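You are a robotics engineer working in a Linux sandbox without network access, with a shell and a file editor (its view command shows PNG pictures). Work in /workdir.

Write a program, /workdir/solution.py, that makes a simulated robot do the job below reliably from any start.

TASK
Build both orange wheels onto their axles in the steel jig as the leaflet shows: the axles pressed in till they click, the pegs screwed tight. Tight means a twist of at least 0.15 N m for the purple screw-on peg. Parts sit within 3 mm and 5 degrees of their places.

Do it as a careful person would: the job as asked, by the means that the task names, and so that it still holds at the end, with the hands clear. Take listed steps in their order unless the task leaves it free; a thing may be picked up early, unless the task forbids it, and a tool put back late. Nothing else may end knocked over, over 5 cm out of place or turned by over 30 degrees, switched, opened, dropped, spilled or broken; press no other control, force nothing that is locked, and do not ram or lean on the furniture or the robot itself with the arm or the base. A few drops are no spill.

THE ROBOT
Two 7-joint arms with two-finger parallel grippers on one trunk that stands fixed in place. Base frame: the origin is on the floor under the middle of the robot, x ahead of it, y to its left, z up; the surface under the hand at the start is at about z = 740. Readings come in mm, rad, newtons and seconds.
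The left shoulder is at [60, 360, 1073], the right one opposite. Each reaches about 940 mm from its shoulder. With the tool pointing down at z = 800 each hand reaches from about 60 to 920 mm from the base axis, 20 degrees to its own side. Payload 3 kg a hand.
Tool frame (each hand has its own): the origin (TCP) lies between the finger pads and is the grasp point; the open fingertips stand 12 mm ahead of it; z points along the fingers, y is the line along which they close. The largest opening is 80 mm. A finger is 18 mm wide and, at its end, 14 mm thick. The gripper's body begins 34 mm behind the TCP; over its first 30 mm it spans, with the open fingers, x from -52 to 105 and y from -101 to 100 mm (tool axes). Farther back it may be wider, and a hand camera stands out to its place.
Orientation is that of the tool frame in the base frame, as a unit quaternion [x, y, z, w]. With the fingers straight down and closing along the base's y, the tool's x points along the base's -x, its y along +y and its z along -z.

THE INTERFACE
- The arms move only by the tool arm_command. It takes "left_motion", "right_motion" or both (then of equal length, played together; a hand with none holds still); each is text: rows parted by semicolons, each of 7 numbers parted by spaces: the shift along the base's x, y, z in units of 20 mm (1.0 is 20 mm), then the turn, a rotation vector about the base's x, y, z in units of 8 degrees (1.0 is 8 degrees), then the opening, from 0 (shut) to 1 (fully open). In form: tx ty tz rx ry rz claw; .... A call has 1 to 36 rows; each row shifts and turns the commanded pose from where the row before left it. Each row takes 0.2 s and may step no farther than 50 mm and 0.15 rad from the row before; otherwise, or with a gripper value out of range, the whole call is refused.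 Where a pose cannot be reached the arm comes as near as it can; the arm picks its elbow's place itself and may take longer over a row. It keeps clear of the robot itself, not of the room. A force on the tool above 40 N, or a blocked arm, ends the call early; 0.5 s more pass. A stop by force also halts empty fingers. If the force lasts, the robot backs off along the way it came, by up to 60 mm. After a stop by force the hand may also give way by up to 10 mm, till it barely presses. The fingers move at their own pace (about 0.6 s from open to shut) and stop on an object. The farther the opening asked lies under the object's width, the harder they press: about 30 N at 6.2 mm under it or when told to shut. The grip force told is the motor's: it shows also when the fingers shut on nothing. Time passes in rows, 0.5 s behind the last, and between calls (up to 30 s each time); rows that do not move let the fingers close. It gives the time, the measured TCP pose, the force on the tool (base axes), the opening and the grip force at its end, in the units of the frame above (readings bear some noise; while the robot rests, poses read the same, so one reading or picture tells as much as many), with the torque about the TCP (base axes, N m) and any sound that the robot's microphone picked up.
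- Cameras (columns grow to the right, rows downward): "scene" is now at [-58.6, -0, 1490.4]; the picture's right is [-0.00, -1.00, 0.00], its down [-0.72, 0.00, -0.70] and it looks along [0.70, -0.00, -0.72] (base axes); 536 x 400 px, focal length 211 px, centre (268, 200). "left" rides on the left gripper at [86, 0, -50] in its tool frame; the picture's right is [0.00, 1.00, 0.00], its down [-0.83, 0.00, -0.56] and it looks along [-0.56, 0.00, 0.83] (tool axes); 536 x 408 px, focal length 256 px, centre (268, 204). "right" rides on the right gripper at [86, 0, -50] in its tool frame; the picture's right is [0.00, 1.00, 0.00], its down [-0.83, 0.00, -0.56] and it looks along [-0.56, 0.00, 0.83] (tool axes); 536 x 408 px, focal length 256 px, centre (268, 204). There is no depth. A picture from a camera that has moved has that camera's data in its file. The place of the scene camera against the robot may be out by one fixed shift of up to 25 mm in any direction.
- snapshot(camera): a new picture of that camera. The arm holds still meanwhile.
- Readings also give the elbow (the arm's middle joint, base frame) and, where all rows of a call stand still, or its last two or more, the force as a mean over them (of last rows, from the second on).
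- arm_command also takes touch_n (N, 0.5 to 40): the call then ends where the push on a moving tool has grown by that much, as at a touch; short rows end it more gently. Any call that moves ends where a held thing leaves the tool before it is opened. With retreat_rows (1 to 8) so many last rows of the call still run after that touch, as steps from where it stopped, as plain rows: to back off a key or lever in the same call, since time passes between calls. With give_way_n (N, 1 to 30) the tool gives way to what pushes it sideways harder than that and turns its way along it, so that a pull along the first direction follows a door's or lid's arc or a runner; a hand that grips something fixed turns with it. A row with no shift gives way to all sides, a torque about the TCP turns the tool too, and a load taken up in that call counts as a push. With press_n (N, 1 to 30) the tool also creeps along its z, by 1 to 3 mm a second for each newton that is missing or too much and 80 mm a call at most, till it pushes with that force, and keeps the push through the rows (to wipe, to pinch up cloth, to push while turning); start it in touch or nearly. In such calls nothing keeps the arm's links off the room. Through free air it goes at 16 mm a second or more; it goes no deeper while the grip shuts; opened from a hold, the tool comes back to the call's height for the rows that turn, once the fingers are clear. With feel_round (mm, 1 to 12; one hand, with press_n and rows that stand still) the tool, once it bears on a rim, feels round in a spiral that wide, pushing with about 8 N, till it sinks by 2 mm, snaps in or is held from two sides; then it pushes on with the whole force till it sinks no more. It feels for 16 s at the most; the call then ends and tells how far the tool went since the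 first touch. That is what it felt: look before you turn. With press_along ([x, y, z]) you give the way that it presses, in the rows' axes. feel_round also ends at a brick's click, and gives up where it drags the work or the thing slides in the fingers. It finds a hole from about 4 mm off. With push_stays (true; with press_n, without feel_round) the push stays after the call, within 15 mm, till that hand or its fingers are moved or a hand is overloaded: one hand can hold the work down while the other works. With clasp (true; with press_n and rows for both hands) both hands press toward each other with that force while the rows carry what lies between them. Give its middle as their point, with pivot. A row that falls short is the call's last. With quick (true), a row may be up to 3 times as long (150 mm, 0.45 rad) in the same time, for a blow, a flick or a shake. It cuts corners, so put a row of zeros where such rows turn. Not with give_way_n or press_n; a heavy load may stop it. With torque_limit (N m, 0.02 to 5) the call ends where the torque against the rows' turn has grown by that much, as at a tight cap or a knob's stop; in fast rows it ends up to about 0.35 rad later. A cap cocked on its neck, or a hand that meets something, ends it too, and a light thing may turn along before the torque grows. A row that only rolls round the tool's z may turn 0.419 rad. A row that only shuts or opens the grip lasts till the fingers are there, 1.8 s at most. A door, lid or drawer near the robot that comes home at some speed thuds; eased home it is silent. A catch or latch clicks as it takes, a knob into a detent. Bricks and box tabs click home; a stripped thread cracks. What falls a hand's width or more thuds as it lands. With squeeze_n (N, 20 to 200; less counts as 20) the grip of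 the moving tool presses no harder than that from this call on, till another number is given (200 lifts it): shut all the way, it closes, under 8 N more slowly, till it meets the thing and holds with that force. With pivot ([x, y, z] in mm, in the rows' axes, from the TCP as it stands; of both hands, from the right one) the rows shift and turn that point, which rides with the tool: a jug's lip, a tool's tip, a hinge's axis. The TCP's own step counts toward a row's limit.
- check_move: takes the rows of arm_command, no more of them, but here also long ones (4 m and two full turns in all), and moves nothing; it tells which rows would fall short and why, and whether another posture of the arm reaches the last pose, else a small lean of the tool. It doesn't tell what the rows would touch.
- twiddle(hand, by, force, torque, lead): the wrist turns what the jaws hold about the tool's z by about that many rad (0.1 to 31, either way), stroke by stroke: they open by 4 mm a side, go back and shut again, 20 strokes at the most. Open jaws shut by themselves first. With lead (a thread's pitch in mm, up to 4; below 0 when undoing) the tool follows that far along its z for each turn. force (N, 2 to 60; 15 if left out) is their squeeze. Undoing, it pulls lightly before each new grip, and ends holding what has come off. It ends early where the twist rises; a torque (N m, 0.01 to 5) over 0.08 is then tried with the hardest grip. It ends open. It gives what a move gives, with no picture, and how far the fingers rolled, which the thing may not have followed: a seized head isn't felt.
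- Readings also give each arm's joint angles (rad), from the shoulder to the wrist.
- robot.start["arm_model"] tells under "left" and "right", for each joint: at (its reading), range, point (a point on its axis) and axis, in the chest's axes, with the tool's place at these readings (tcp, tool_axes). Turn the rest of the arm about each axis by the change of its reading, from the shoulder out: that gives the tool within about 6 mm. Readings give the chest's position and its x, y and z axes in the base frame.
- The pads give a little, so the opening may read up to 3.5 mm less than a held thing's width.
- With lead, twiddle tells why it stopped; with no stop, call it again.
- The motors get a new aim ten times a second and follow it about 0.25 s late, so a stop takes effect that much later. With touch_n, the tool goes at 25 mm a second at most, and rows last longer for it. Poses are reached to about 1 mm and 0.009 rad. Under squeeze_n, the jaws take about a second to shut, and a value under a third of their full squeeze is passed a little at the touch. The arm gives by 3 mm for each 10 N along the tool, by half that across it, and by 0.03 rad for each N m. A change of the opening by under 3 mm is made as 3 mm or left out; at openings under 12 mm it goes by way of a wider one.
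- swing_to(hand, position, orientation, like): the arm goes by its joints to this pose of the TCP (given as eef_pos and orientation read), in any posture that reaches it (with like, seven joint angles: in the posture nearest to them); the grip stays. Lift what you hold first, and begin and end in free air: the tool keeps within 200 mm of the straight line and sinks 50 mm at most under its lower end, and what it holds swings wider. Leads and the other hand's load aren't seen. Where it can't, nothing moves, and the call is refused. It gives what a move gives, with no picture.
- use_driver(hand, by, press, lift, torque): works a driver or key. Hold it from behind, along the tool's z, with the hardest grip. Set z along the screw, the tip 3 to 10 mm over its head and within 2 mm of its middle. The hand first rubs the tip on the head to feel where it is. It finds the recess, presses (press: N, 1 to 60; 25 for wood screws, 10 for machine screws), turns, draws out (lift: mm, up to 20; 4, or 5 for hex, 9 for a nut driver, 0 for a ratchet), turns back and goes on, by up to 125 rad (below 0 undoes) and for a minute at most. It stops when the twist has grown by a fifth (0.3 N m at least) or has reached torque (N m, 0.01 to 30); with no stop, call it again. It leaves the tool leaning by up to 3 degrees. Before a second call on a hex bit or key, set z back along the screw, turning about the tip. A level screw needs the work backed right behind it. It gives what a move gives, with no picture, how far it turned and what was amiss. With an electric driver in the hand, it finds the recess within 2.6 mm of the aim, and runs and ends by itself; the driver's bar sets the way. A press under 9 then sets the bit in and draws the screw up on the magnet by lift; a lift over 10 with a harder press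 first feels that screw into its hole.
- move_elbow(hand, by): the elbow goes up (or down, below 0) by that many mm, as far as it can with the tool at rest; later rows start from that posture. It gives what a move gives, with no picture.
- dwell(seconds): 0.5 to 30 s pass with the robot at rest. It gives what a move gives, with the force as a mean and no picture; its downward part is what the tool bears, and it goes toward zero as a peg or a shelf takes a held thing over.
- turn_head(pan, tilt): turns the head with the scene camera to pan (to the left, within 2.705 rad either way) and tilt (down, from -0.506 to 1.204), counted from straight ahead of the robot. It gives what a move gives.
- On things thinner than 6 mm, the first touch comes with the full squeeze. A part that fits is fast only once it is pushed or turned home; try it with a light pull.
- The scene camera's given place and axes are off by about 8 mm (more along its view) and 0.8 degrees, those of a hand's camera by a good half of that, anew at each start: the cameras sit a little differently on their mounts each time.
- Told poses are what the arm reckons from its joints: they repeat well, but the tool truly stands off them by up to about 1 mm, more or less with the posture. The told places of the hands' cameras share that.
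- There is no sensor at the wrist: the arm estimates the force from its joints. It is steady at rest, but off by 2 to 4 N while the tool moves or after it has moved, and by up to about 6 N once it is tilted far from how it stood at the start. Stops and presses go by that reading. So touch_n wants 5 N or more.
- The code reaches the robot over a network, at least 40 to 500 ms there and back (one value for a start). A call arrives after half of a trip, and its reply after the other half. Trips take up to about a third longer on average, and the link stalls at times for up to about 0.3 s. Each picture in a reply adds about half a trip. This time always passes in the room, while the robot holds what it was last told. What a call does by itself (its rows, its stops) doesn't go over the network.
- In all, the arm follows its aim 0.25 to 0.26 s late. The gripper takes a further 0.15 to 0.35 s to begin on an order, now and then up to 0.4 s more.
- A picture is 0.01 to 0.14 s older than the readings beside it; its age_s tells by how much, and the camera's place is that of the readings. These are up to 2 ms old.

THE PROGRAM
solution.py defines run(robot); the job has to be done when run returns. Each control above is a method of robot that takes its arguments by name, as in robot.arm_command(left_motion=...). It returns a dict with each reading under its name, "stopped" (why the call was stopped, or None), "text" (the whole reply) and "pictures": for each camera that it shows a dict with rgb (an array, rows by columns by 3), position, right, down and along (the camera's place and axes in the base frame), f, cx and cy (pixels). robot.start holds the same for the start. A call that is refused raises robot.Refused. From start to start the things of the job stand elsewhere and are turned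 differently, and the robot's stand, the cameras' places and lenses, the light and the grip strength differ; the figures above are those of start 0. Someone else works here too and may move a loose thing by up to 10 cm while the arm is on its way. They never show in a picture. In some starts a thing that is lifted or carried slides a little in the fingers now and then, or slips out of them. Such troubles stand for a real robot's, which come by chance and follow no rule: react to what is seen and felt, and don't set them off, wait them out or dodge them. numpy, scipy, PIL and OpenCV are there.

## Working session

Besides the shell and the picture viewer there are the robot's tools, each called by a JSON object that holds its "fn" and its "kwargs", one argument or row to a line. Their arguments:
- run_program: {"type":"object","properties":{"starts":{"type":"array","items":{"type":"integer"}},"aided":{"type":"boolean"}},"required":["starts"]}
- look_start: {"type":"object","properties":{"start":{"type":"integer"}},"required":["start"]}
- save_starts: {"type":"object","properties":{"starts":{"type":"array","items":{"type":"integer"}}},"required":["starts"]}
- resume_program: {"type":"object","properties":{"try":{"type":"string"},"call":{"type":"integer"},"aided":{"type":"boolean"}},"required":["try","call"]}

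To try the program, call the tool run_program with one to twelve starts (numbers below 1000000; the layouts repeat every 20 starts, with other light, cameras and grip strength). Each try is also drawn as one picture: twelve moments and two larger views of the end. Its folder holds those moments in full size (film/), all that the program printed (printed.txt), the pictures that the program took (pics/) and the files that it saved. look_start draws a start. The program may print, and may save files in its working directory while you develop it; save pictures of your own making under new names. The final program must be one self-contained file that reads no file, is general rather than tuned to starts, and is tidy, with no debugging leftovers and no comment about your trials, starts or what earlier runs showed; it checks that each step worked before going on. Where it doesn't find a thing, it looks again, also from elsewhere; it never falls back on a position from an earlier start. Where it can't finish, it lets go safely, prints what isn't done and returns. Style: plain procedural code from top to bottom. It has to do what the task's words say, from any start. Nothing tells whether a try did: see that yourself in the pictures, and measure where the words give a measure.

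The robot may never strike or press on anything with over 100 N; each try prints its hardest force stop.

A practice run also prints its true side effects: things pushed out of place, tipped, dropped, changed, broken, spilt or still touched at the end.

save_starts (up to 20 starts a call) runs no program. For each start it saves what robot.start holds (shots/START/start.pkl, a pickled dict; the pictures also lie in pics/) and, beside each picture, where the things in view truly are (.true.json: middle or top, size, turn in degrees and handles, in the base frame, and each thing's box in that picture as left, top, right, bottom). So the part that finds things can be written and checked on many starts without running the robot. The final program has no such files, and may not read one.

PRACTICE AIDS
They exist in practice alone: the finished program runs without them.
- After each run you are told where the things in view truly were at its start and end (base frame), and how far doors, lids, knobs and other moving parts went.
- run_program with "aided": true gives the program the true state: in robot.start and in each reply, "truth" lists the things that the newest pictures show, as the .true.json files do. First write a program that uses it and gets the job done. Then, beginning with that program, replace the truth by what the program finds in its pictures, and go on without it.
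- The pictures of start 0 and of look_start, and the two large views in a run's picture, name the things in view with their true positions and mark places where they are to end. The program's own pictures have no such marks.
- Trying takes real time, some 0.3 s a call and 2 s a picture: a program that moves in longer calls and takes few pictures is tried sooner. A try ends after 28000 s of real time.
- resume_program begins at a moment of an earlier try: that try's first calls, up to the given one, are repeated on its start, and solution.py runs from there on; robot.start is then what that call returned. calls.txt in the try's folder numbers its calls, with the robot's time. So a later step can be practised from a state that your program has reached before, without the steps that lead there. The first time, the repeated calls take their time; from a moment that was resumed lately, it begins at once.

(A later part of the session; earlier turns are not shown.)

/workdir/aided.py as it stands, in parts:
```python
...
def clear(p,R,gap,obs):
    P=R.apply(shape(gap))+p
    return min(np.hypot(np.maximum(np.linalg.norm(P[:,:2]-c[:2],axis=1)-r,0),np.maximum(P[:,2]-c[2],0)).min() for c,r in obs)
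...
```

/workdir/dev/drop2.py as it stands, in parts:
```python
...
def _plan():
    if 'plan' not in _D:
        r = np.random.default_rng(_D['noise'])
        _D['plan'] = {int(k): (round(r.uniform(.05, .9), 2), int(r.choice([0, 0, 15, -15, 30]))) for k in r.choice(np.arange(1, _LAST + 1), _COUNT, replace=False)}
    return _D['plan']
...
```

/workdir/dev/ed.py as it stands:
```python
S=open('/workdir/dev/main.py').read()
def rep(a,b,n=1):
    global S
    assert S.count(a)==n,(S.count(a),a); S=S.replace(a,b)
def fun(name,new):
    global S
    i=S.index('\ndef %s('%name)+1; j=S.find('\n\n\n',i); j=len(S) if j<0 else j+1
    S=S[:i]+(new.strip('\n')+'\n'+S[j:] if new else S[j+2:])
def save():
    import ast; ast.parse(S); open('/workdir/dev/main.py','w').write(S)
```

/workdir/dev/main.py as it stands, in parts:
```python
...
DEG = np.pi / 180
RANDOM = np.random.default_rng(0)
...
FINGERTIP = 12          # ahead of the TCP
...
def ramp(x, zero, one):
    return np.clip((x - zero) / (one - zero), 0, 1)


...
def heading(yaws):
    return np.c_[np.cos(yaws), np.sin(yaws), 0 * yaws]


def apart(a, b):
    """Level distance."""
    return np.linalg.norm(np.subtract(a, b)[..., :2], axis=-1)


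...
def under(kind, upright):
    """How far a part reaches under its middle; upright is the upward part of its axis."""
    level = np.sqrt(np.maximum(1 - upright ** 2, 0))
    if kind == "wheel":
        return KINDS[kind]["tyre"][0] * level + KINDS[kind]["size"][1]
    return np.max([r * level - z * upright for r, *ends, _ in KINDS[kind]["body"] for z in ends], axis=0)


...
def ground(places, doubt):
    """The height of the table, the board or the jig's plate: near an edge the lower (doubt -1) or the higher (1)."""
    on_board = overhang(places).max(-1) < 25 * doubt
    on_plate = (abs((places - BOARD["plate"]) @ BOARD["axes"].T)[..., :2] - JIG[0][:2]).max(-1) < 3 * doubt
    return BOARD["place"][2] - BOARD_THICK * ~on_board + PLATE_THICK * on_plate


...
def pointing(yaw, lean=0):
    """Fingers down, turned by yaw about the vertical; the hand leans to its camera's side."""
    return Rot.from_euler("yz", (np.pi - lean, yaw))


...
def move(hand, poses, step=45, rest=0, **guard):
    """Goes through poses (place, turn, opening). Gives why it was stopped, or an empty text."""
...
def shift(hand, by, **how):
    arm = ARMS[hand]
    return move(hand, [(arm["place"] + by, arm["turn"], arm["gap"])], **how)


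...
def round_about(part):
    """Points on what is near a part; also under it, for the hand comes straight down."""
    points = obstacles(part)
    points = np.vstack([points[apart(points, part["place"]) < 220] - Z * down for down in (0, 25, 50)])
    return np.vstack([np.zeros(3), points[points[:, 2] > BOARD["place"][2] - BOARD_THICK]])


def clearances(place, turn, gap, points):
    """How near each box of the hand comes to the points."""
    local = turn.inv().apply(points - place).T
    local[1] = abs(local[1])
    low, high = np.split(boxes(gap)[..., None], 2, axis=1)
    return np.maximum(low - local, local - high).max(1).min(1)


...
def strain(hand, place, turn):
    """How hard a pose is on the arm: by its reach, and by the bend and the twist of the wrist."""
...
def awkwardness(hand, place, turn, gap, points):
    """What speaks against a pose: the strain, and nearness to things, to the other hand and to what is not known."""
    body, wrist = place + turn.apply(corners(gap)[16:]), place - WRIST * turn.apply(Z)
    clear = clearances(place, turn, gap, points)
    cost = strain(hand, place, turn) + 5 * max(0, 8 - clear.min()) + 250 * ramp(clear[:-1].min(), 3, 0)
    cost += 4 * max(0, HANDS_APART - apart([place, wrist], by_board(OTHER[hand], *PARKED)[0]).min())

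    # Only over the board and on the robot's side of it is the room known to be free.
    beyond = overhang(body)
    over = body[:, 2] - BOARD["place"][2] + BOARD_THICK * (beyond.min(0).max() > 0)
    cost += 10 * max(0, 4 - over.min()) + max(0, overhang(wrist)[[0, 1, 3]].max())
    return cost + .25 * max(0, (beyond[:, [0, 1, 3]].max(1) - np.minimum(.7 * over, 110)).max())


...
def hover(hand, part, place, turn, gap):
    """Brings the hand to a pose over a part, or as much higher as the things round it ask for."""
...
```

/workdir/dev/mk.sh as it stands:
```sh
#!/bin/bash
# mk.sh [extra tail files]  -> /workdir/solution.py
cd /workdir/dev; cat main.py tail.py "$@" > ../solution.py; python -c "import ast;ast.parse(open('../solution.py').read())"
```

```bash
cd /workdir/dev && export OMP_NUM_THREADS=1 OPENBLAS_NUM_THREADS=1 && cat > e12.py <<'E'
from ed import *
fun('draw_aside','''
def draw_aside(hand, part):
    """Draws a part that cannot be gripped where it lies to open ground, under the shut fingertips."""
    top, foot = (part["place"] + up * Z * under(part["kind"], -up * part["axis"][2]) for up in (1, -1))
    points = round_about(part)
    points = np.vstack([np.zeros(3), points[points[:, 2] > foot[2] + 4]])
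    options = []
    for way in heading(np.arange(0, 360, 30) * DEG + RANDOM.uniform()) * 35:
        free = sum(min(50, apart(points, foot + share * way).min()) for share in (.2, .5, 1))
        edge = abs(ground(foot + 1.3 * way, -1) - foot[2])
        for yaw, lean in itertools.product(range(0, 360, 15), (0, 15, -15, -30, -42)):
            turn = pointing(yaw * DEG, lean * DEG)
            place = top - turn.apply([np.sign(lean) * 6, 0, FINGERTIP])
            path = (place, place + .4 * way, place + way + foot - top)      # the fingers sink if it stays behind
            cost = max(awkwardness(hand, at, turn, 0, points) for at in path)
            options.append((cost + abs(lean) / 2 + 4 * edge - 2 * free, way, place, turn))
    _, way, place, turn = min(options, key=lambda option: option[0])
    part.update(lost=True, hindered=[])
    hover(hand, part, place + Z * 15, turn, 0)
    move(hand, [(place - Z * 5, turn, 0)], 3, touch_n=5)
    shift(hand, way, step=3, press_n=5, press_along=[0, 0, -1])
    shift(hand, Z * 20, step=5)
''')
save()
E
python e12.py; time python t36.py | grep -B1 "drag\|^187"; sed -i 's/^_LAST, _COUNT = .*/_FIRST, _LAST, _COUNT = 1, 8, 5/; s/np.arange(1, _LAST + 1)/np.arange(_FIRST, _LAST + 1)/' drop2.py; ./mk.sh drop2.py
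```

```text
184 red spacer [ 550.  -113.   771.5] right [53. 24. -5.] 221 True [ 2.6 15.6 13.3  2.8 71.7 17. ] 55 0.3s
187 gold spacer [650.  119.  768.5] left [143. -39.   5.] 337 True [ 3.4 13.5 15.5  5.7 48.3  2.9] 130 3.2s
--
186 core tube [538. 280. 758.] left [252.  20.   0.] 355 False [-4.3  7.2 18.1 -2.5 55.8 15.2] 7 0.1s
    drag [ 2.6 -0.7 19. ] [ 2.5 -0.7 -9.7] [ 2.  13.5 22.4 33.1 77.2 18.6] 38 [28.1 20.8  0. ]
--
188 core tube [617. 367. 758.] left [37. 12.  0.] 362 False [-6.2  6.6 23.1 21.6 99.8 14.5] 2 0.1s
    drag [-0.7  2.6 19. ] [-0.7  2.5 -9.7] [ 2.8 13.9 15.9 24.9 86.2 24.5] 5 [24.6 24.9  0. ]
184 red spacer [ 566.  -105.   771.5] right [72.  4.  0.] 371 False [  1.6   6.7 -14.9 -14.9  52.9  16.6] 3 2.5s
    drag [ 0.9 -3.4 20.9] [-1.7  6.5 -7.4] [ 3.8 12.7 16.6  6.6 52.   2.1] 7 [  1.4 -35.    0. ]
184 red spacer [566.  -63.  771.5] left [290.   4.   0.] 371 False [  0.8   6.7 -14.9 -14.9  52.9  16. ] 2 2.5s
    drag [ 3.4  0.9 20.9] [-6.5 -1.7 -7.4] [-1.3  2.7  5.6 -3.4 36.6  8.3] 4 [17.  30.6  0. ]
184 red spacer [545.  -84.  771.5] right [375.   4.   0.] 369 False [  2.6   7.4 -14.9 -14.9  52.9  17.1] 1 2.5s
    drag [-3.4  0.9 20.9] [ 6.5 -1.7 -7.4] [ 3.9 12.6 16.5  6.4 76.7  2. ] 76 [-10.   33.5   0. ]
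184 red spacer [587.  -84.  771.5] left [200.   4.   0.] 377 False [  0.7   6.4 -14.9 -14.9  52.9  15.8] 8 2.5s
    drag [ 3.1  1.8 20.9] [-5.8 -3.3 -7.4] [ 1.9 11.2 14.9  5.  44.8  0.9] 5 [32.4 13.3  0. ]
real	0m34.742s
user	0m32.043s
sys	0m0.257s
```

```bash
cd /workdir/dev && export OMP_NUM_THREADS=1 OPENBLAS_NUM_THREADS=1 && cat > e13.py <<'E'
from ed import *
rep('''    clear = clearances(place, turn, gap, points)
    cost = strain(hand, place, turn) + 5 * max(0, 8 - clear.min()) + 250 * ramp(clear[:-1].min(), 3, 0)
''','''    hard, clear = strain(hand, place, turn), clearances(place, turn, gap, points)
    cost = hard + 3 * max(0, hard - 50) + 5 * max(0, 8 - clear.min()) + 250 * ramp(clear[:-1].min(), 3, 0)
''')
save()
E
python e13.py; python t36.py | grep -B1 "drag\|^187" | cut -c1-120; ./mk.sh drop2.py
```

```text
184 red spacer [ 550.  -113.   771.5] right [53. 24. -5.] 236 True [ 2.6 15.6 13.3  2.8 71.7 17. ] 55 0.3s
187 gold spacer [650.  119.  768.5] left [308.  20.   0.] 375 False [  1.8  11.   -1.5 -11.7  74.3  16. ] 5 3.1s
    drag [ 2.5  2.5 17.9] [-4.7 -4.7 -7.4] [-4.6  0.1 -3.8 -3.8 49.5  8.3] 4 [14.  32.1  0. ]
--
186 core tube [538. 280. 758.] left [252.  20.   0.] 355 False [-4.3  7.2 18.1 -2.5 55.8 15.2] 7 0.1s
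    drag [ 2.6 -0.7 19. ] [ 2.5 -0.7 -9.7] [ 2.  13.5 22.4 33.1 77.2 18.6] 38 [24.6 24.9  0. ]
--
188 core tube [617. 367. 758.] left [37. 12.  0.] 362 False [-6.2  6.6 23.1 21.6 99.8 14.5] 2 0.1s
    drag [-0.7  2.6 19. ] [-0.7  2.5 -9.7] [ 2.8 13.9 15.9 24.9 86.2 24.5] 5 [29.6 18.7  0. ]
184 red spacer [ 566.  -105.   771.5] right [72.  4.  0.] 371 False [  1.6   6.7 -14.9 -14.9  52.9  16.6] 3 2.6s
    drag [ 0.9 -3.4 20.9] [-1.7  6.5 -7.4] [ 3.8 12.7 16.6  6.6 52.   2.1] 7 [  0.6 -35.    0. ]
184 red spacer [566.  -63.  771.5] left [290.   4.   0.] 371 False [  0.8   6.7 -14.9 -14.9  52.9  16. ] 2 2.5s
    drag [ 1.8  3.1 20.9] [-3.3 -5.8 -7.4] [ 1.9 11.2  6.9  5.1 19.2  1.1] 7 [-34.    8.1   0. ]
184 red spacer [545.  -84.  771.5] right [375.   4.   0.] 369 False [  2.6   7.4 -14.9 -14.9  52.9  17.1] 1 2.7s
    drag [-3.1  1.8 20.9] [ 5.8 -3.3 -7.4] [ 2.1 11.2 15.   5.  57.4  1.5] 33 [-34.7   4.7   0. ]
184 red spacer [587.  -84.  771.5] left [200.   4.   0.] 377 False [  0.7   6.4 -14.9 -14.9  52.9  15.8] 8 2.5s
    drag [ 3.1  1.8 20.9] [-5.8 -3.3 -7.4] [ 1.9 11.2 14.9  5.  44.8  0.9] 5 [28.8 20.   0. ]
```

{"fn": "run_program", "kwargs": {
  "starts": [181,183,184,186,187,188,191,192],
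  "aided": true
}}

```text
start 181: the program ran to its end; ended at 484 s after 207 calls; force stops 0; side effects: none; picture: runs/023_start181/film.png
truly, at the start (base frame, mm): short gold spacer middle [646.0, 231.0, 764.0], turned -90.0 degrees; blue wheel bearing middle [571.0, 231.0, 763.0], turned -90.0 degrees; short gold spacer middle [646.0, -159.0, 764.0], turned -90.0 degrees; blue wheel bearing middle [571.0, 301.0, 763.0], turned -90.0 degrees; silver core tube middle [571.0, 371.0, 765.0], turned -90.0 degrees; orange scooter wheel middle [746.0, 316.0, 774.0], turned -90.0 degrees; long red spacer middle [646.0, 301.0, 767.0], turned -90.0 degrees; blue wheel bearing middle [571.0, -159.0, 763.0], turned -90.0 degrees; long red spacer middle [646.0, -229.0, 767.0], turned -90.0 degrees; blue wheel bearing middle [571.0, -229.0, 763.0], turned -90.0 degrees; silver core tube middle [571.0, -299.0, 765.0], turned -90.0 degrees; orange scooter wheel middle [746.0, -244.0, 774.0], turned -90.0 degrees; silver short axle middle [751.0, -124.0, 782.0], turned -90.0 degrees; purple screw-on peg middle [588.0, 409.0, 775.0], turned -175.0 degrees; black long axle middle [751.0, 196.0, 788.0], turned -90.0 degrees; purple screw-on peg middle [634.0, -342.0, 775.0], turned 150.0 degrees
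truly, at the end (base frame, mm): short gold spacer middle [616.0, 106.0, 788.0], turned -65.0 degrees; short gold spacer middle [646.0, -159.0, 764.0], turned -90.0 degrees; blue wheel bearing middle [616.0, 106.0, 796.0], turned -90.0 degrees; orange scooter wheel middle [746.0, 316.0, 774.0], turned -90.0 degrees; blue wheel bearing middle [571.0, -159.0, 763.0], turned -90.0 degrees; long red spacer middle [616.0, -34.0, 791.0], turned -54.0 degrees; blue wheel bearing middle [616.0, -34.0, 802.0], turned -90.0 degrees; silver core tube middle [571.0, -299.0, 765.0], turned -90.0 degrees; orange scooter wheel middle [746.0, -244.0, 774.0], turned -90.0 degrees; silver short axle middle [616.0, 106.0, 805.0], turned -89.0 degrees; purple screw-on peg middle [588.0, 409.0, 775.0], turned -175.0 degrees; black long axle middle [616.0, -34.0, 811.0], turned -5.0 degrees; purple screw-on peg middle [634.0, -342.0, 775.0], turned 150.0 degrees; teal t-shirt middle [776.0, -488.0, 775.0], its own corners (two of the hem, then the upper outer ends) [[781.0, -407.0, 742.0], [799.0, -483.0, 741.0], [678.0, -504.0, 741.0], [849.0, -427.0, 743.0]], the middle of its top edge [724.0, -580.0, 742.0], 17% lying open; steel wheel jig middle [616.0, 36.0, 767.0], turned -90.0 degrees; wheel board middle [666.0, 36.0, 754.0], turned -90.0 degrees

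start 183: the program ran to its end; ended at 618 s after 277 calls; force stops 0; side effects: none; picture: runs/023_start183/film.png
truly, at the start (base frame, mm): short gold spacer middle [646.0, 231.0, 764.0], turned -90.0 degrees; blue wheel bearing middle [571.0, 231.0, 763.0], turned -90.0 degrees; short gold spacer middle [646.0, -159.0, 764.0], turned -90.0 degrees; blue wheel bearing middle [571.0, 301.0, 763.0], turned -90.0 degrees; silver core tube middle [571.0, 371.0, 765.0], turned -90.0 degrees; orange scooter wheel middle [746.0, 316.0, 774.0], turned -90.0 degrees; long red spacer middle [646.0, 301.0, 767.0], turned -90.0 degrees; blue wheel bearing middle [571.0, -159.0, 763.0], turned -90.0 degrees; long red spacer middle [646.0, -229.0, 767.0], turned -90.0 degrees; blue wheel bearing middle [571.0, -229.0, 763.0], turned -90.0 degrees; silver core tube middle [571.0, -299.0, 765.0], turned -90.0 degrees; orange scooter wheel middle [746.0, -244.0, 774.0], turned -90.0 degrees; silver short axle middle [751.0, -124.0, 782.0], turned -90.0 degrees; purple screw-on peg middle [707.0, 135.0, 775.0], turned 33.0 degrees; black long axle middle [751.0, 196.0, 788.0], turned -90.0 degrees; purple screw-on peg middle [646.0, -299.0, 775.0], turned -90.0 degrees
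truly, at the end (base frame, mm): short gold spacer middle [616.0, 105.0, 787.0], turned 59.0 degrees; short gold spacer middle [646.0, -159.0, 764.0], turned -90.0 degrees; blue wheel bearing middle [616.0, 105.0, 795.0], turned -97.0 degrees; silver core tube middle [616.0, 105.0, 804.0], turned -90.0 degrees; orange scooter wheel middle [746.0, 316.0, 774.0], turned -90.0 degrees; blue wheel bearing middle [571.0, -159.0, 763.0], turned -90.0 degrees; long red spacer middle [615.0, -35.0, 791.0], turned -92.0 degrees; blue wheel bearing middle [615.0, -34.0, 802.0], turned -92.0 degrees; silver core tube middle [615.0, -35.0, 810.0], turned 76.0 degrees; orange scooter wheel middle [746.0, -244.0, 774.0], turned -90.0 degrees; silver short axle middle [616.0, 105.0, 805.0], turned -3.0 degrees; purple screw-on peg middle [707.0, 135.0, 775.0], turned 33.0 degrees; black long axle middle [615.0, -35.0, 811.0], turned -89.0 degrees; purple screw-on peg middle [646.0, -299.0, 775.0], turned -90.0 degrees; teal t-shirt middle [776.0, -488.0, 775.0], its own corners (two of the hem, then the upper outer ends) [[781.0, -407.0, 742.0], [799.0, -483.0, 741.0], [678.0, -504.0, 741.0], [849.0, -427.0, 743.0]], the middle of its top edge [724.0, -580.0, 742.0], 17% lying open; steel wheel jig middle [615.0, 35.0, 767.0], turned -90.0 degrees

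start 184: the program ran to its end; ended at 474 s after 250 calls; force stops 0; side effects: none; picture: runs/023_start184/film.png
truly, at the start (base frame, mm): short gold spacer middle [596.0, 181.0, 764.0], turned -90.0 degrees; short gold spacer middle [596.0, -209.0, 764.0], turned -90.0 degrees; orange scooter wheel middle [696.0, 266.0, 774.0], turned -90.0 degrees; long red spacer middle [596.0, 251.0, 767.0], turned -90.0 degrees; blue wheel bearing middle [521.0, -209.0, 763.0], turned -90.0 degrees; long red spacer middle [596.0, -279.0, 767.0], turned -90.0 degrees; blue wheel bearing middle [521.0, -279.0, 763.0], turned -90.0 degrees; silver core tube middle [521.0, -349.0, 765.0], turned -90.0 degrees; orange scooter wheel middle [696.0, -294.0, 774.0], turned -90.0 degrees; silver short axle middle [701.0, -174.0, 782.0], turned -90.0 degrees; purple screw-on peg middle [693.0, 92.0, 775.0], turned 50.0 degrees; black long axle middle [701.0, 146.0, 788.0], turned -90.0 degrees; purple screw-on peg middle [635.0, -392.0, 775.0], turned -74.0 degrees; steel wheel jig middle [566.0, -14.0, 767.0], turned -90.0 degrees; wheel board middle [616.0, -14.0, 754.0], turned -90.0 degrees; wheel leaflet middle [878.0, -14.0, 873.0], turned -90.0 degrees
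truly, at the end (base frame, mm): short gold spacer middle [596.0, -209.0, 764.0], turned -90.0 degrees; orange scooter wheel middle [696.0, 266.0, 774.0], turned -90.0 degrees; blue wheel bearing middle [521.0, -209.0, 763.0], turned -90.0 degrees; long red spacer middle [566.0, -84.0, 791.0], turned -88.0 degrees; blue wheel bearing middle [566.0, -84.0, 802.0], turned 136.0 degrees; silver core tube middle [566.0, -84.0, 810.0], turned -51.0 degrees; orange scooter wheel middle [696.0, -294.0, 774.0], turned -90.0 degrees; purple screw-on peg middle [693.0, 92.0, 775.0], turned 50.0 degrees; black long axle middle [566.0, -84.0, 811.0], turned -92.0 degrees; purple screw-on peg middle [635.0, -392.0, 775.0], turned -74.0 degrees; teal t-shirt middle [726.0, -538.0, 775.0], its own corners (two of the hem, then the upper outer ends) [[731.0, -457.0, 742.0], [749.0, -533.0, 741.0], [628.0, -554.0, 741.0], [799.0, -477.0, 743.0]], the middle of its top edge [674.0, -630.0, 742.0], 17% lying open; steel wheel jig middle [566.0, -14.0, 767.0], turned -90.0 degrees; wheel board middle [616.0, -14.0, 754.0], turned -90.0 degrees

start 186: the program ran to its end; ended at 768 s after 349 calls; force stops 0; side effects: none; picture: runs/023_start186/film.png
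truly, at the start (base frame, mm): short gold spacer middle [596.0, 281.0, 764.0], turned -90.0 degrees; blue wheel bearing middle [521.0, 281.0, 763.0], turned -90.0 degrees; short gold spacer middle [596.0, -109.0, 764.0], turned -90.0 degrees; blue wheel bearing middle [521.0, 351.0, 763.0], turned -90.0 degrees; silver core tube middle [521.0, 421.0, 765.0], turned -90.0 degrees; orange scooter wheel middle [696.0, 366.0, 774.0], turned -90.0 degrees; long red spacer middle [596.0, 351.0, 767.0], turned -90.0 degrees; blue wheel bearing middle [521.0, -109.0, 763.0], turned -90.0 degrees; long red spacer middle [596.0, -179.0, 767.0], turned -90.0 degrees; orange scooter wheel middle [696.0, -194.0, 774.0], turned -90.0 degrees; silver short axle middle [701.0, -74.0, 782.0], turned -90.0 degrees; purple screw-on peg middle [658.0, 196.0, 775.0], turned -83.0 degrees; black long axle middle [701.0, 246.0, 788.0], turned -90.0 degrees; purple screw-on peg middle [642.0, -338.0, 757.0], turned -176.0 degrees; teal t-shirt middle [726.0, -438.0, 775.0], its own corners (two of the hem, then the upper outer ends) [[731.0, -357.0, 742.0], [749.0, -433.0, 741.0], [628.0, -454.0, 741.0], [799.0, -377.0, 743.0]], the middle of its top edge [674.0, -530.0, 742.0], 17% lying open; steel wheel jig middle [566.0, 86.0, 767.0], turned -90.0 degrees
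truly, at the end (base frame, mm): short gold spacer middle [566.0, 156.0, 787.0], turned -122.0 degrees; blue wheel bearing middle [521.0, 281.0, 763.0], turned -90.0 degrees; short gold spacer middle [596.0, -109.0, 764.0], turned -90.0 degrees; blue wheel bearing middle [566.0, 156.0, 795.0], turned -91.0 degrees; silver core tube middle [566.0, 157.0, 804.0], turned -90.0 degrees; orange scooter wheel middle [696.0, 366.0, 774.0], turned -90.0 degrees; blue wheel bearing middle [521.0, -108.0, 763.0], turned -90.0 degrees; orange scooter wheel middle [696.0, -194.0, 774.0], turned -90.0 degrees; silver short axle middle [566.0, 157.0, 805.0], turned -108.0 degrees; purple screw-on peg middle [658.0, 196.0, 775.0], turned -83.0 degrees; purple screw-on peg middle [642.0, -338.0, 757.0], turned -176.0 degrees; teal t-shirt middle [726.0, -438.0, 775.0], its own corners (two of the hem, then the upper outer ends) [[731.0, -357.0, 742.0], [749.0, -433.0, 741.0], [628.0, -454.0, 741.0], [799.0, -377.0, 743.0]], the middle of its top edge [674.0, -530.0, 742.0], 17% lying open; steel wheel jig middle [566.0, 87.0, 767.0], turned -90.0 degrees; wheel board middle [616.0, 86.0, 754.0], turned -90.0 degrees

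start 187: the program ran to its end; ended at 471 s after 242 calls; force stops 0; side effects: none; picture: runs/023_start187/film.png
truly, at the start (base frame, mm): short gold spacer middle [696.0, 231.0, 764.0], turned -90.0 degrees; blue wheel bearing middle [621.0, 231.0, 763.0], turned -90.0 degrees; short gold spacer middle [696.0, -159.0, 764.0], turned -90.0 degrees; blue wheel bearing middle [621.0, 301.0, 763.0], turned -90.0 degrees; silver core tube middle [621.0, 371.0, 765.0], turned -90.0 degrees; orange scooter wheel middle [796.0, 316.0, 774.0], turned -90.0 degrees; long red spacer middle [696.0, 301.0, 767.0], turned -90.0 degrees; blue wheel bearing middle [621.0, -159.0, 763.0], turned -90.0 degrees; long red spacer middle [696.0, -229.0, 767.0], turned -90.0 degrees; blue wheel bearing middle [621.0, -229.0, 763.0], turned -90.0 degrees; silver core tube middle [621.0, -299.0, 765.0], turned -90.0 degrees; orange scooter wheel middle [796.0, -244.0, 774.0], turned -90.0 degrees; silver short axle middle [801.0, -124.0, 782.0], turned -90.0 degrees; purple screw-on peg middle [665.0, 395.0, 775.0], turned 16.0 degrees; black long axle middle [801.0, 196.0, 788.0], turned -90.0 degrees; purple screw-on peg middle [671.0, -299.0, 775.0], turned -56.0 degrees
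truly, at the end (base frame, mm): short gold spacer middle [666.0, 106.0, 787.0], turned -88.0 degrees; blue wheel bearing middle [621.0, 231.0, 763.0], turned -90.0 degrees; short gold spacer middle [697.0, -159.0, 764.0], turned -92.0 degrees; blue wheel bearing middle [666.0, 106.0, 795.0], turned 88.0 degrees; silver core tube middle [666.0, 106.0, 804.0], turned -90.0 degrees; orange scooter wheel middle [796.0, 316.0, 774.0], turned -90.0 degrees; blue wheel bearing middle [620.0, -159.0, 763.0], turned -91.0 degrees; long red spacer middle [666.0, -34.0, 791.0], turned -67.0 degrees; blue wheel bearing middle [666.0, -34.0, 802.0], turned -90.0 degrees; silver core tube middle [621.0, -299.0, 765.0], turned -90.0 degrees; orange scooter wheel middle [796.0, -244.0, 774.0], turned -90.0 degrees; silver short axle middle [666.0, 106.0, 805.0], turned -89.0 degrees; purple screw-on peg middle [665.0, 395.0, 775.0], turned 16.0 degrees; black long axle middle [666.0, -34.0, 811.0], turned 15.0 degrees; purple screw-on peg middle [671.0, -299.0, 775.0], turned -56.0 degrees; teal t-shirt middle [826.0, -488.0, 775.0], its own corners (two of the hem, then the upper outer ends) [[831.0, -407.0, 742.0], [849.0, -483.0, 741.0], [728.0, -504.0, 741.0], [899.0, -427.0, 743.0]], the middle of its top edge [774.0, -580.0, 742.0], 17% lying open

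start 188: the program ran to its end; ended at 502 s after 241 calls; force stops 0; side effects: none; picture: runs/023_start188/film.png
truly, at the start (base frame, mm): short gold spacer middle [696.0, 281.0, 764.0], turned -90.0 degrees; blue wheel bearing middle [621.0, 281.0, 763.0], turned -90.0 degrees; short gold spacer middle [696.0, -109.0, 764.0], turned -90.0 degrees; blue wheel bearing middle [621.0, 351.0, 763.0], turned -90.0 degrees; silver core tube middle [621.0, 421.0, 765.0], turned -90.0 degrees; orange scooter wheel middle [796.0, 366.0, 774.0], turned -90.0 degrees; long red spacer middle [696.0, 351.0, 767.0], turned -90.0 degrees; blue wheel bearing middle [621.0, -109.0, 763.0], turned -90.0 degrees; long red spacer middle [696.0, -179.0, 767.0], turned -90.0 degrees; blue wheel bearing middle [621.0, -179.0, 763.0], turned -90.0 degrees; silver core tube middle [621.0, -249.0, 765.0], turned -90.0 degrees; orange scooter wheel middle [796.0, -194.0, 774.0], turned -90.0 degrees; silver short axle middle [801.0, -74.0, 782.0], turned -90.0 degrees; purple screw-on peg middle [675.0, 433.0, 775.0], turned 95.0 degrees; black long axle middle [801.0, 246.0, 788.0], turned -90.0 degrees; purple screw-on peg middle [822.0, -290.0, 775.0], turned -73.0 degrees
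truly, at the end (base frame, mm): short gold spacer middle [666.0, 156.0, 788.0], turned 53.0 degrees; blue wheel bearing middle [621.0, 281.0, 763.0], turned -90.0 degrees; short gold spacer middle [696.0, -109.0, 764.0], turned -90.0 degrees; blue wheel bearing middle [666.0, 156.0, 796.0], turned -147.0 degrees; orange scooter wheel middle [796.0, 366.0, 774.0], turned -90.0 degrees; long red spacer middle [696.0, 351.0, 767.0], turned -90.0 degrees; blue wheel bearing middle [621.0, -109.0, 763.0], turned -90.0 degrees; long red spacer middle [666.0, 16.0, 791.0], turned 91.0 degrees; blue wheel bearing middle [621.0, -179.0, 763.0], turned -90.0 degrees; silver core tube middle [621.0, -249.0, 765.0], turned -90.0 degrees; orange scooter wheel middle [796.0, -194.0, 774.0], turned -90.0 degrees; silver short axle middle [666.0, 156.0, 805.0], turned 99.0 degrees; purple screw-on peg middle [675.0, 433.0, 775.0], turned 95.0 degrees; black long axle middle [666.0, 16.0, 811.0], turned 90.0 degrees; purple screw-on peg middle [822.0, -290.0, 775.0], turned -73.0 degrees; teal t-shirt middle [826.0, -438.0, 775.0], its own corners (two of the hem, then the upper outer ends) [[831.0, -357.0, 742.0], [849.0, -433.0, 741.0], [728.0, -454.0, 741.0], [899.0, -377.0, 743.0]], the middle of its top edge [774.0, -530.0, 742.0], 17% lying open

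start 191: the program ran to its end; ended at 491 s after 257 calls; force stops 0; side effects: none; picture: runs/023_start191/film.png
truly, at the start (base frame, mm): short gold spacer middle [596.0, 131.0, 764.0], turned -90.0 degrees; short gold spacer middle [596.0, -259.0, 764.0], turned -90.0 degrees; orange scooter wheel middle [696.0, 216.0, 774.0], turned -90.0 degrees; long red spacer middle [596.0, 201.0, 767.0], turned -90.0 degrees; blue wheel bearing middle [521.0, -259.0, 763.0], turned -90.0 degrees; long red spacer middle [596.0, -329.0, 767.0], turned -90.0 degrees; blue wheel bearing middle [521.0, -329.0, 763.0], turned -90.0 degrees; silver core tube middle [521.0, -399.0, 765.0], turned -90.0 degrees; orange scooter wheel middle [696.0, -344.0, 774.0], turned -90.0 degrees; silver short axle middle [701.0, -224.0, 782.0], turned -90.0 degrees; purple screw-on peg middle [514.0, 310.0, 775.0], turned -162.0 degrees; black long axle middle [701.0, 96.0, 788.0], turned -90.0 degrees; purple screw-on peg middle [674.0, -442.0, 775.0], turned 123.0 degrees; wheel leaflet middle [878.0, -64.0, 873.0], turned -90.0 degrees; wheel board middle [616.0, -64.0, 754.0], turned -90.0 degrees; steel wheel jig middle [566.0, -64.0, 767.0], turned -90.0 degrees
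truly, at the end (base frame, mm): short gold spacer middle [566.0, 6.0, 787.0], turned 57.0 degrees; short gold spacer middle [596.0, -259.0, 764.0], turned -90.0 degrees; blue wheel bearing middle [566.0, 6.0, 795.0], turned -175.0 degrees; silver core tube middle [566.0, 6.0, 804.0], turned -179.0 degrees; orange scooter wheel middle [696.0, 216.0, 774.0], turned -90.0 degrees; blue wheel bearing middle [520.0, -259.0, 763.0], turned -90.0 degrees; long red spacer middle [566.0, -134.0, 791.0], turned 135.0 degrees; blue wheel bearing middle [566.0, -134.0, 802.0], turned -89.0 degrees; silver core tube middle [521.0, -399.0, 765.0], turned -90.0 degrees; orange scooter wheel middle [696.0, -344.0, 774.0], turned -90.0 degrees; silver short axle middle [566.0, 6.0, 805.0], turned -91.0 degrees; purple screw-on peg middle [514.0, 310.0, 775.0], turned -162.0 degrees; black long axle middle [566.0, -134.0, 811.0], turned -93.0 degrees; purple screw-on peg middle [674.0, -442.0, 775.0], turned 123.0 degrees; teal t-shirt middle [726.0, -588.0, 775.0], its own corners (two of the hem, then the upper outer ends) [[731.0, -507.0, 742.0], [749.0, -583.0, 741.0], [628.0, -604.0, 741.0], [799.0, -527.0, 743.0]], the middle of its top edge [674.0, -680.0, 742.0], 17% lying open; steel wheel jig middle [566.0, -64.0, 767.0], turned -90.0 degrees

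start 192: the program ran to its end; ended at 468 s after 238 calls; force stops 0; side effects: none; picture: runs/023_start192/film.png
truly, at the start (base frame, mm): short gold spacer middle [746.0, 231.0, 764.0], turned -90.0 degrees; blue wheel bearing middle [671.0, 231.0, 763.0], turned -90.0 degrees; short gold spacer middle [746.0, -159.0, 764.0], turned -90.0 degrees; blue wheel bearing middle [671.0, 301.0, 763.0], turned -90.0 degrees; silver core tube middle [671.0, 371.0, 765.0], turned -90.0 degrees; orange scooter wheel middle [846.0, 316.0, 774.0], turned -90.0 degrees; long red spacer middle [746.0, 301.0, 767.0], turned -90.0 degrees; blue wheel bearing middle [671.0, -159.0, 763.0], turned -90.0 degrees; long red spacer middle [746.0, -229.0, 767.0], turned -90.0 degrees; blue wheel bearing middle [671.0, -229.0, 763.0], turned -90.0 degrees; silver core tube middle [671.0, -299.0, 765.0], turned -90.0 degrees; orange scooter wheel middle [846.0, -244.0, 774.0], turned -90.0 degrees; silver short axle middle [851.0, -124.0, 782.0], turned -90.0 degrees; purple screw-on peg middle [574.0, 364.0, 757.0], turned 89.0 degrees; black long axle middle [851.0, 196.0, 788.0], turned -90.0 degrees; purple screw-on peg middle [734.0, -332.0, 775.0], turned -97.0 degrees
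truly, at the end (base frame, mm): short gold spacer middle [716.0, 106.0, 787.0], turned 56.0 degrees; blue wheel bearing middle [671.0, 231.0, 763.0], turned -90.0 degrees; short gold spacer middle [746.0, -159.0, 764.0], turned -90.0 degrees; blue wheel bearing middle [716.0, 106.0, 795.0], turned -90.0 degrees; silver core tube middle [716.0, 106.0, 804.0], turned -129.0 degrees; orange scooter wheel middle [846.0, 316.0, 774.0], turned -90.0 degrees; long red spacer middle [746.0, 301.0, 767.0], turned -90.0 degrees; blue wheel bearing middle [671.0, -159.0, 763.0], turned -90.0 degrees; long red spacer middle [716.0, -34.0, 791.0], turned -90.0 degrees; blue wheel bearing middle [716.0, -34.0, 802.0], turned 157.0 degrees; silver core tube middle [672.0, -299.0, 765.0], turned -90.0 degrees; orange scooter wheel middle [846.0, -244.0, 774.0], turned -90.0 degrees; silver short axle middle [716.0, 106.0, 805.0], turned -89.0 degrees; purple screw-on peg middle [574.0, 364.0, 757.0], turned 89.0 degrees; black long axle middle [716.0, -34.0, 811.0], turned 23.0 degrees; purple screw-on peg middle [734.0, -332.0, 775.0], turned -97.0 degrees
```

```bash
cd /workdir/dev && cp main.py main_023.py && wc -l main.py && awk 'length>120' main.py; python ev.py 023 | tail -80
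```

```text
1391 main.py
81 2 black axle v15-25 0.5/30 | at ['724 79 757.5/92'] setdown 1
81 3 gold spacer v26-33 0.6/0 | at ['626 151 768.5/0'] setdown 0
81 4 red spacer v35-40 0.82/15 | at ['585 -58 771.5/180'] setdown 0
81 5 bearing v42-47 0.66/0 | at ['603 166 767.5/0'] setdown 0
81 6 bearing v49-54 0.13/-15 | at ['581 -193 755.5/0'] setdown 0
83 1 silver axle v13-26 0.47/15 | at ['711 -7 757.5/93'] setdown 2
83 3 gold spacer v29-39 0.59/-15 | at ['634 152 768.5/0'] setdown 1
83 4 red spacer v41-46 0.18/0 | at ['640 -192 759.5/0'] setdown 0
83 5 bearing v48-53 0.57/15 | at ['596 182 760./30'] setdown 0
83 8 core tube v61-71 0.83/-15 | at ['646 -70 769./180'] setdown 1
84 3 gold spacer v17-22 0.06/-15 | at ['594 158 756.5/180'] setdown 0
84 4 red spacer v24-29 0.51/0 | at ['579 -171 759.5/0'] setdown 0
84 5 bearing v31-39 0.34/0 SLIP | at ['522 233 759.5/25'] setdown 1
84 6 bearing v41-49 0.8/-15 | at ['563 -112 767.5/0'] setdown 1
84 8 core tube v54-64 0.89/15 | at ['538 -103 769./180'] setdown 1
86 1 silver axle v13-44 0.79/15 SLIP | at ['620 131 764./106'] setdown 4
86 3 gold spacer v47-58 0.39/30 inway | at ['567 240 760./90'] setdown 1
86 4 red spacer v60-70 0.65/0 | at ['576 -40 771.5/0'] setdown 1
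86 6 bearing v75-80 0.27/0 | at ['535 -123 761./43'] setdown 0
86 8 core tube v85-92 0.3/0 | at ['535 -159 757./0'] setdown 0
87 2 black axle v15-28 0.43/30 | at ['789 122 757./92'] setdown 2
87 4 red spacer v32-40 0.33/30 | at ['643 -162 759.5/180'] setdown 1
87 5 bearing v42-47 0.57/-15 | at ['649 206 755.5/180'] setdown 0
87 6 bearing v49-54 0.15/-15 | at ['632 -191 755.5/0'] setdown 0
87 7 core tube v56-64 0.5/0 | at ['645 229 757./0'] setdown 0
88 1 silver axle v13-30 0.82/30 | at ['757 48 757.5/93'] setdown 3
88 2 black axle v31-41 0.64/-15 | at ['680 93 768./90'] setdown 1
88 3 gold spacer v42-47 0.35/0 | at ['690 250 756.5/180'] setdown 0
88 4 red spacer v49-54 0.55/0 | at ['678 -92 759.5/180'] setdown 0
88 5 bearing v56-62 0.83/30 | at ['611 207 755.5/0'] setdown 0
91 3 gold spacer v17-26 0.81/0 | at ['580 90 756.5/180'] setdown 1
91 4 red spacer v28-41 0.83/0 DRAG | at ['570 -160 771.5/0'] setdown 1
91 5 bearing v43-48 0.1/30 | at ['490 190 755.5/180'] setdown 0
91 6 bearing v50-55 0.4/-15 | at ['541 -247 755.5/0'] setdown 0
91 7 core tube v57-67 0.16/0 | at ['526 221 757./0'] setdown 1
92 2 black axle v15-28 0.61/0 | at ['810 52 757./92'] setdown 2
92 3 gold spacer v29-34 0.1/0 | at ['736 199 756.5/180'] setdown 0
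92 5 bearing v39-44 0.72/30 | at ['691 158 767.5/0'] setdown 0
92 6 bearing v46-54 0.8/0 | at ['709 -62 767.5/0'] setdown 1
92 7 core tube v56-63 0.26/0 | at ['703 288 757./180'] setdown 0
```

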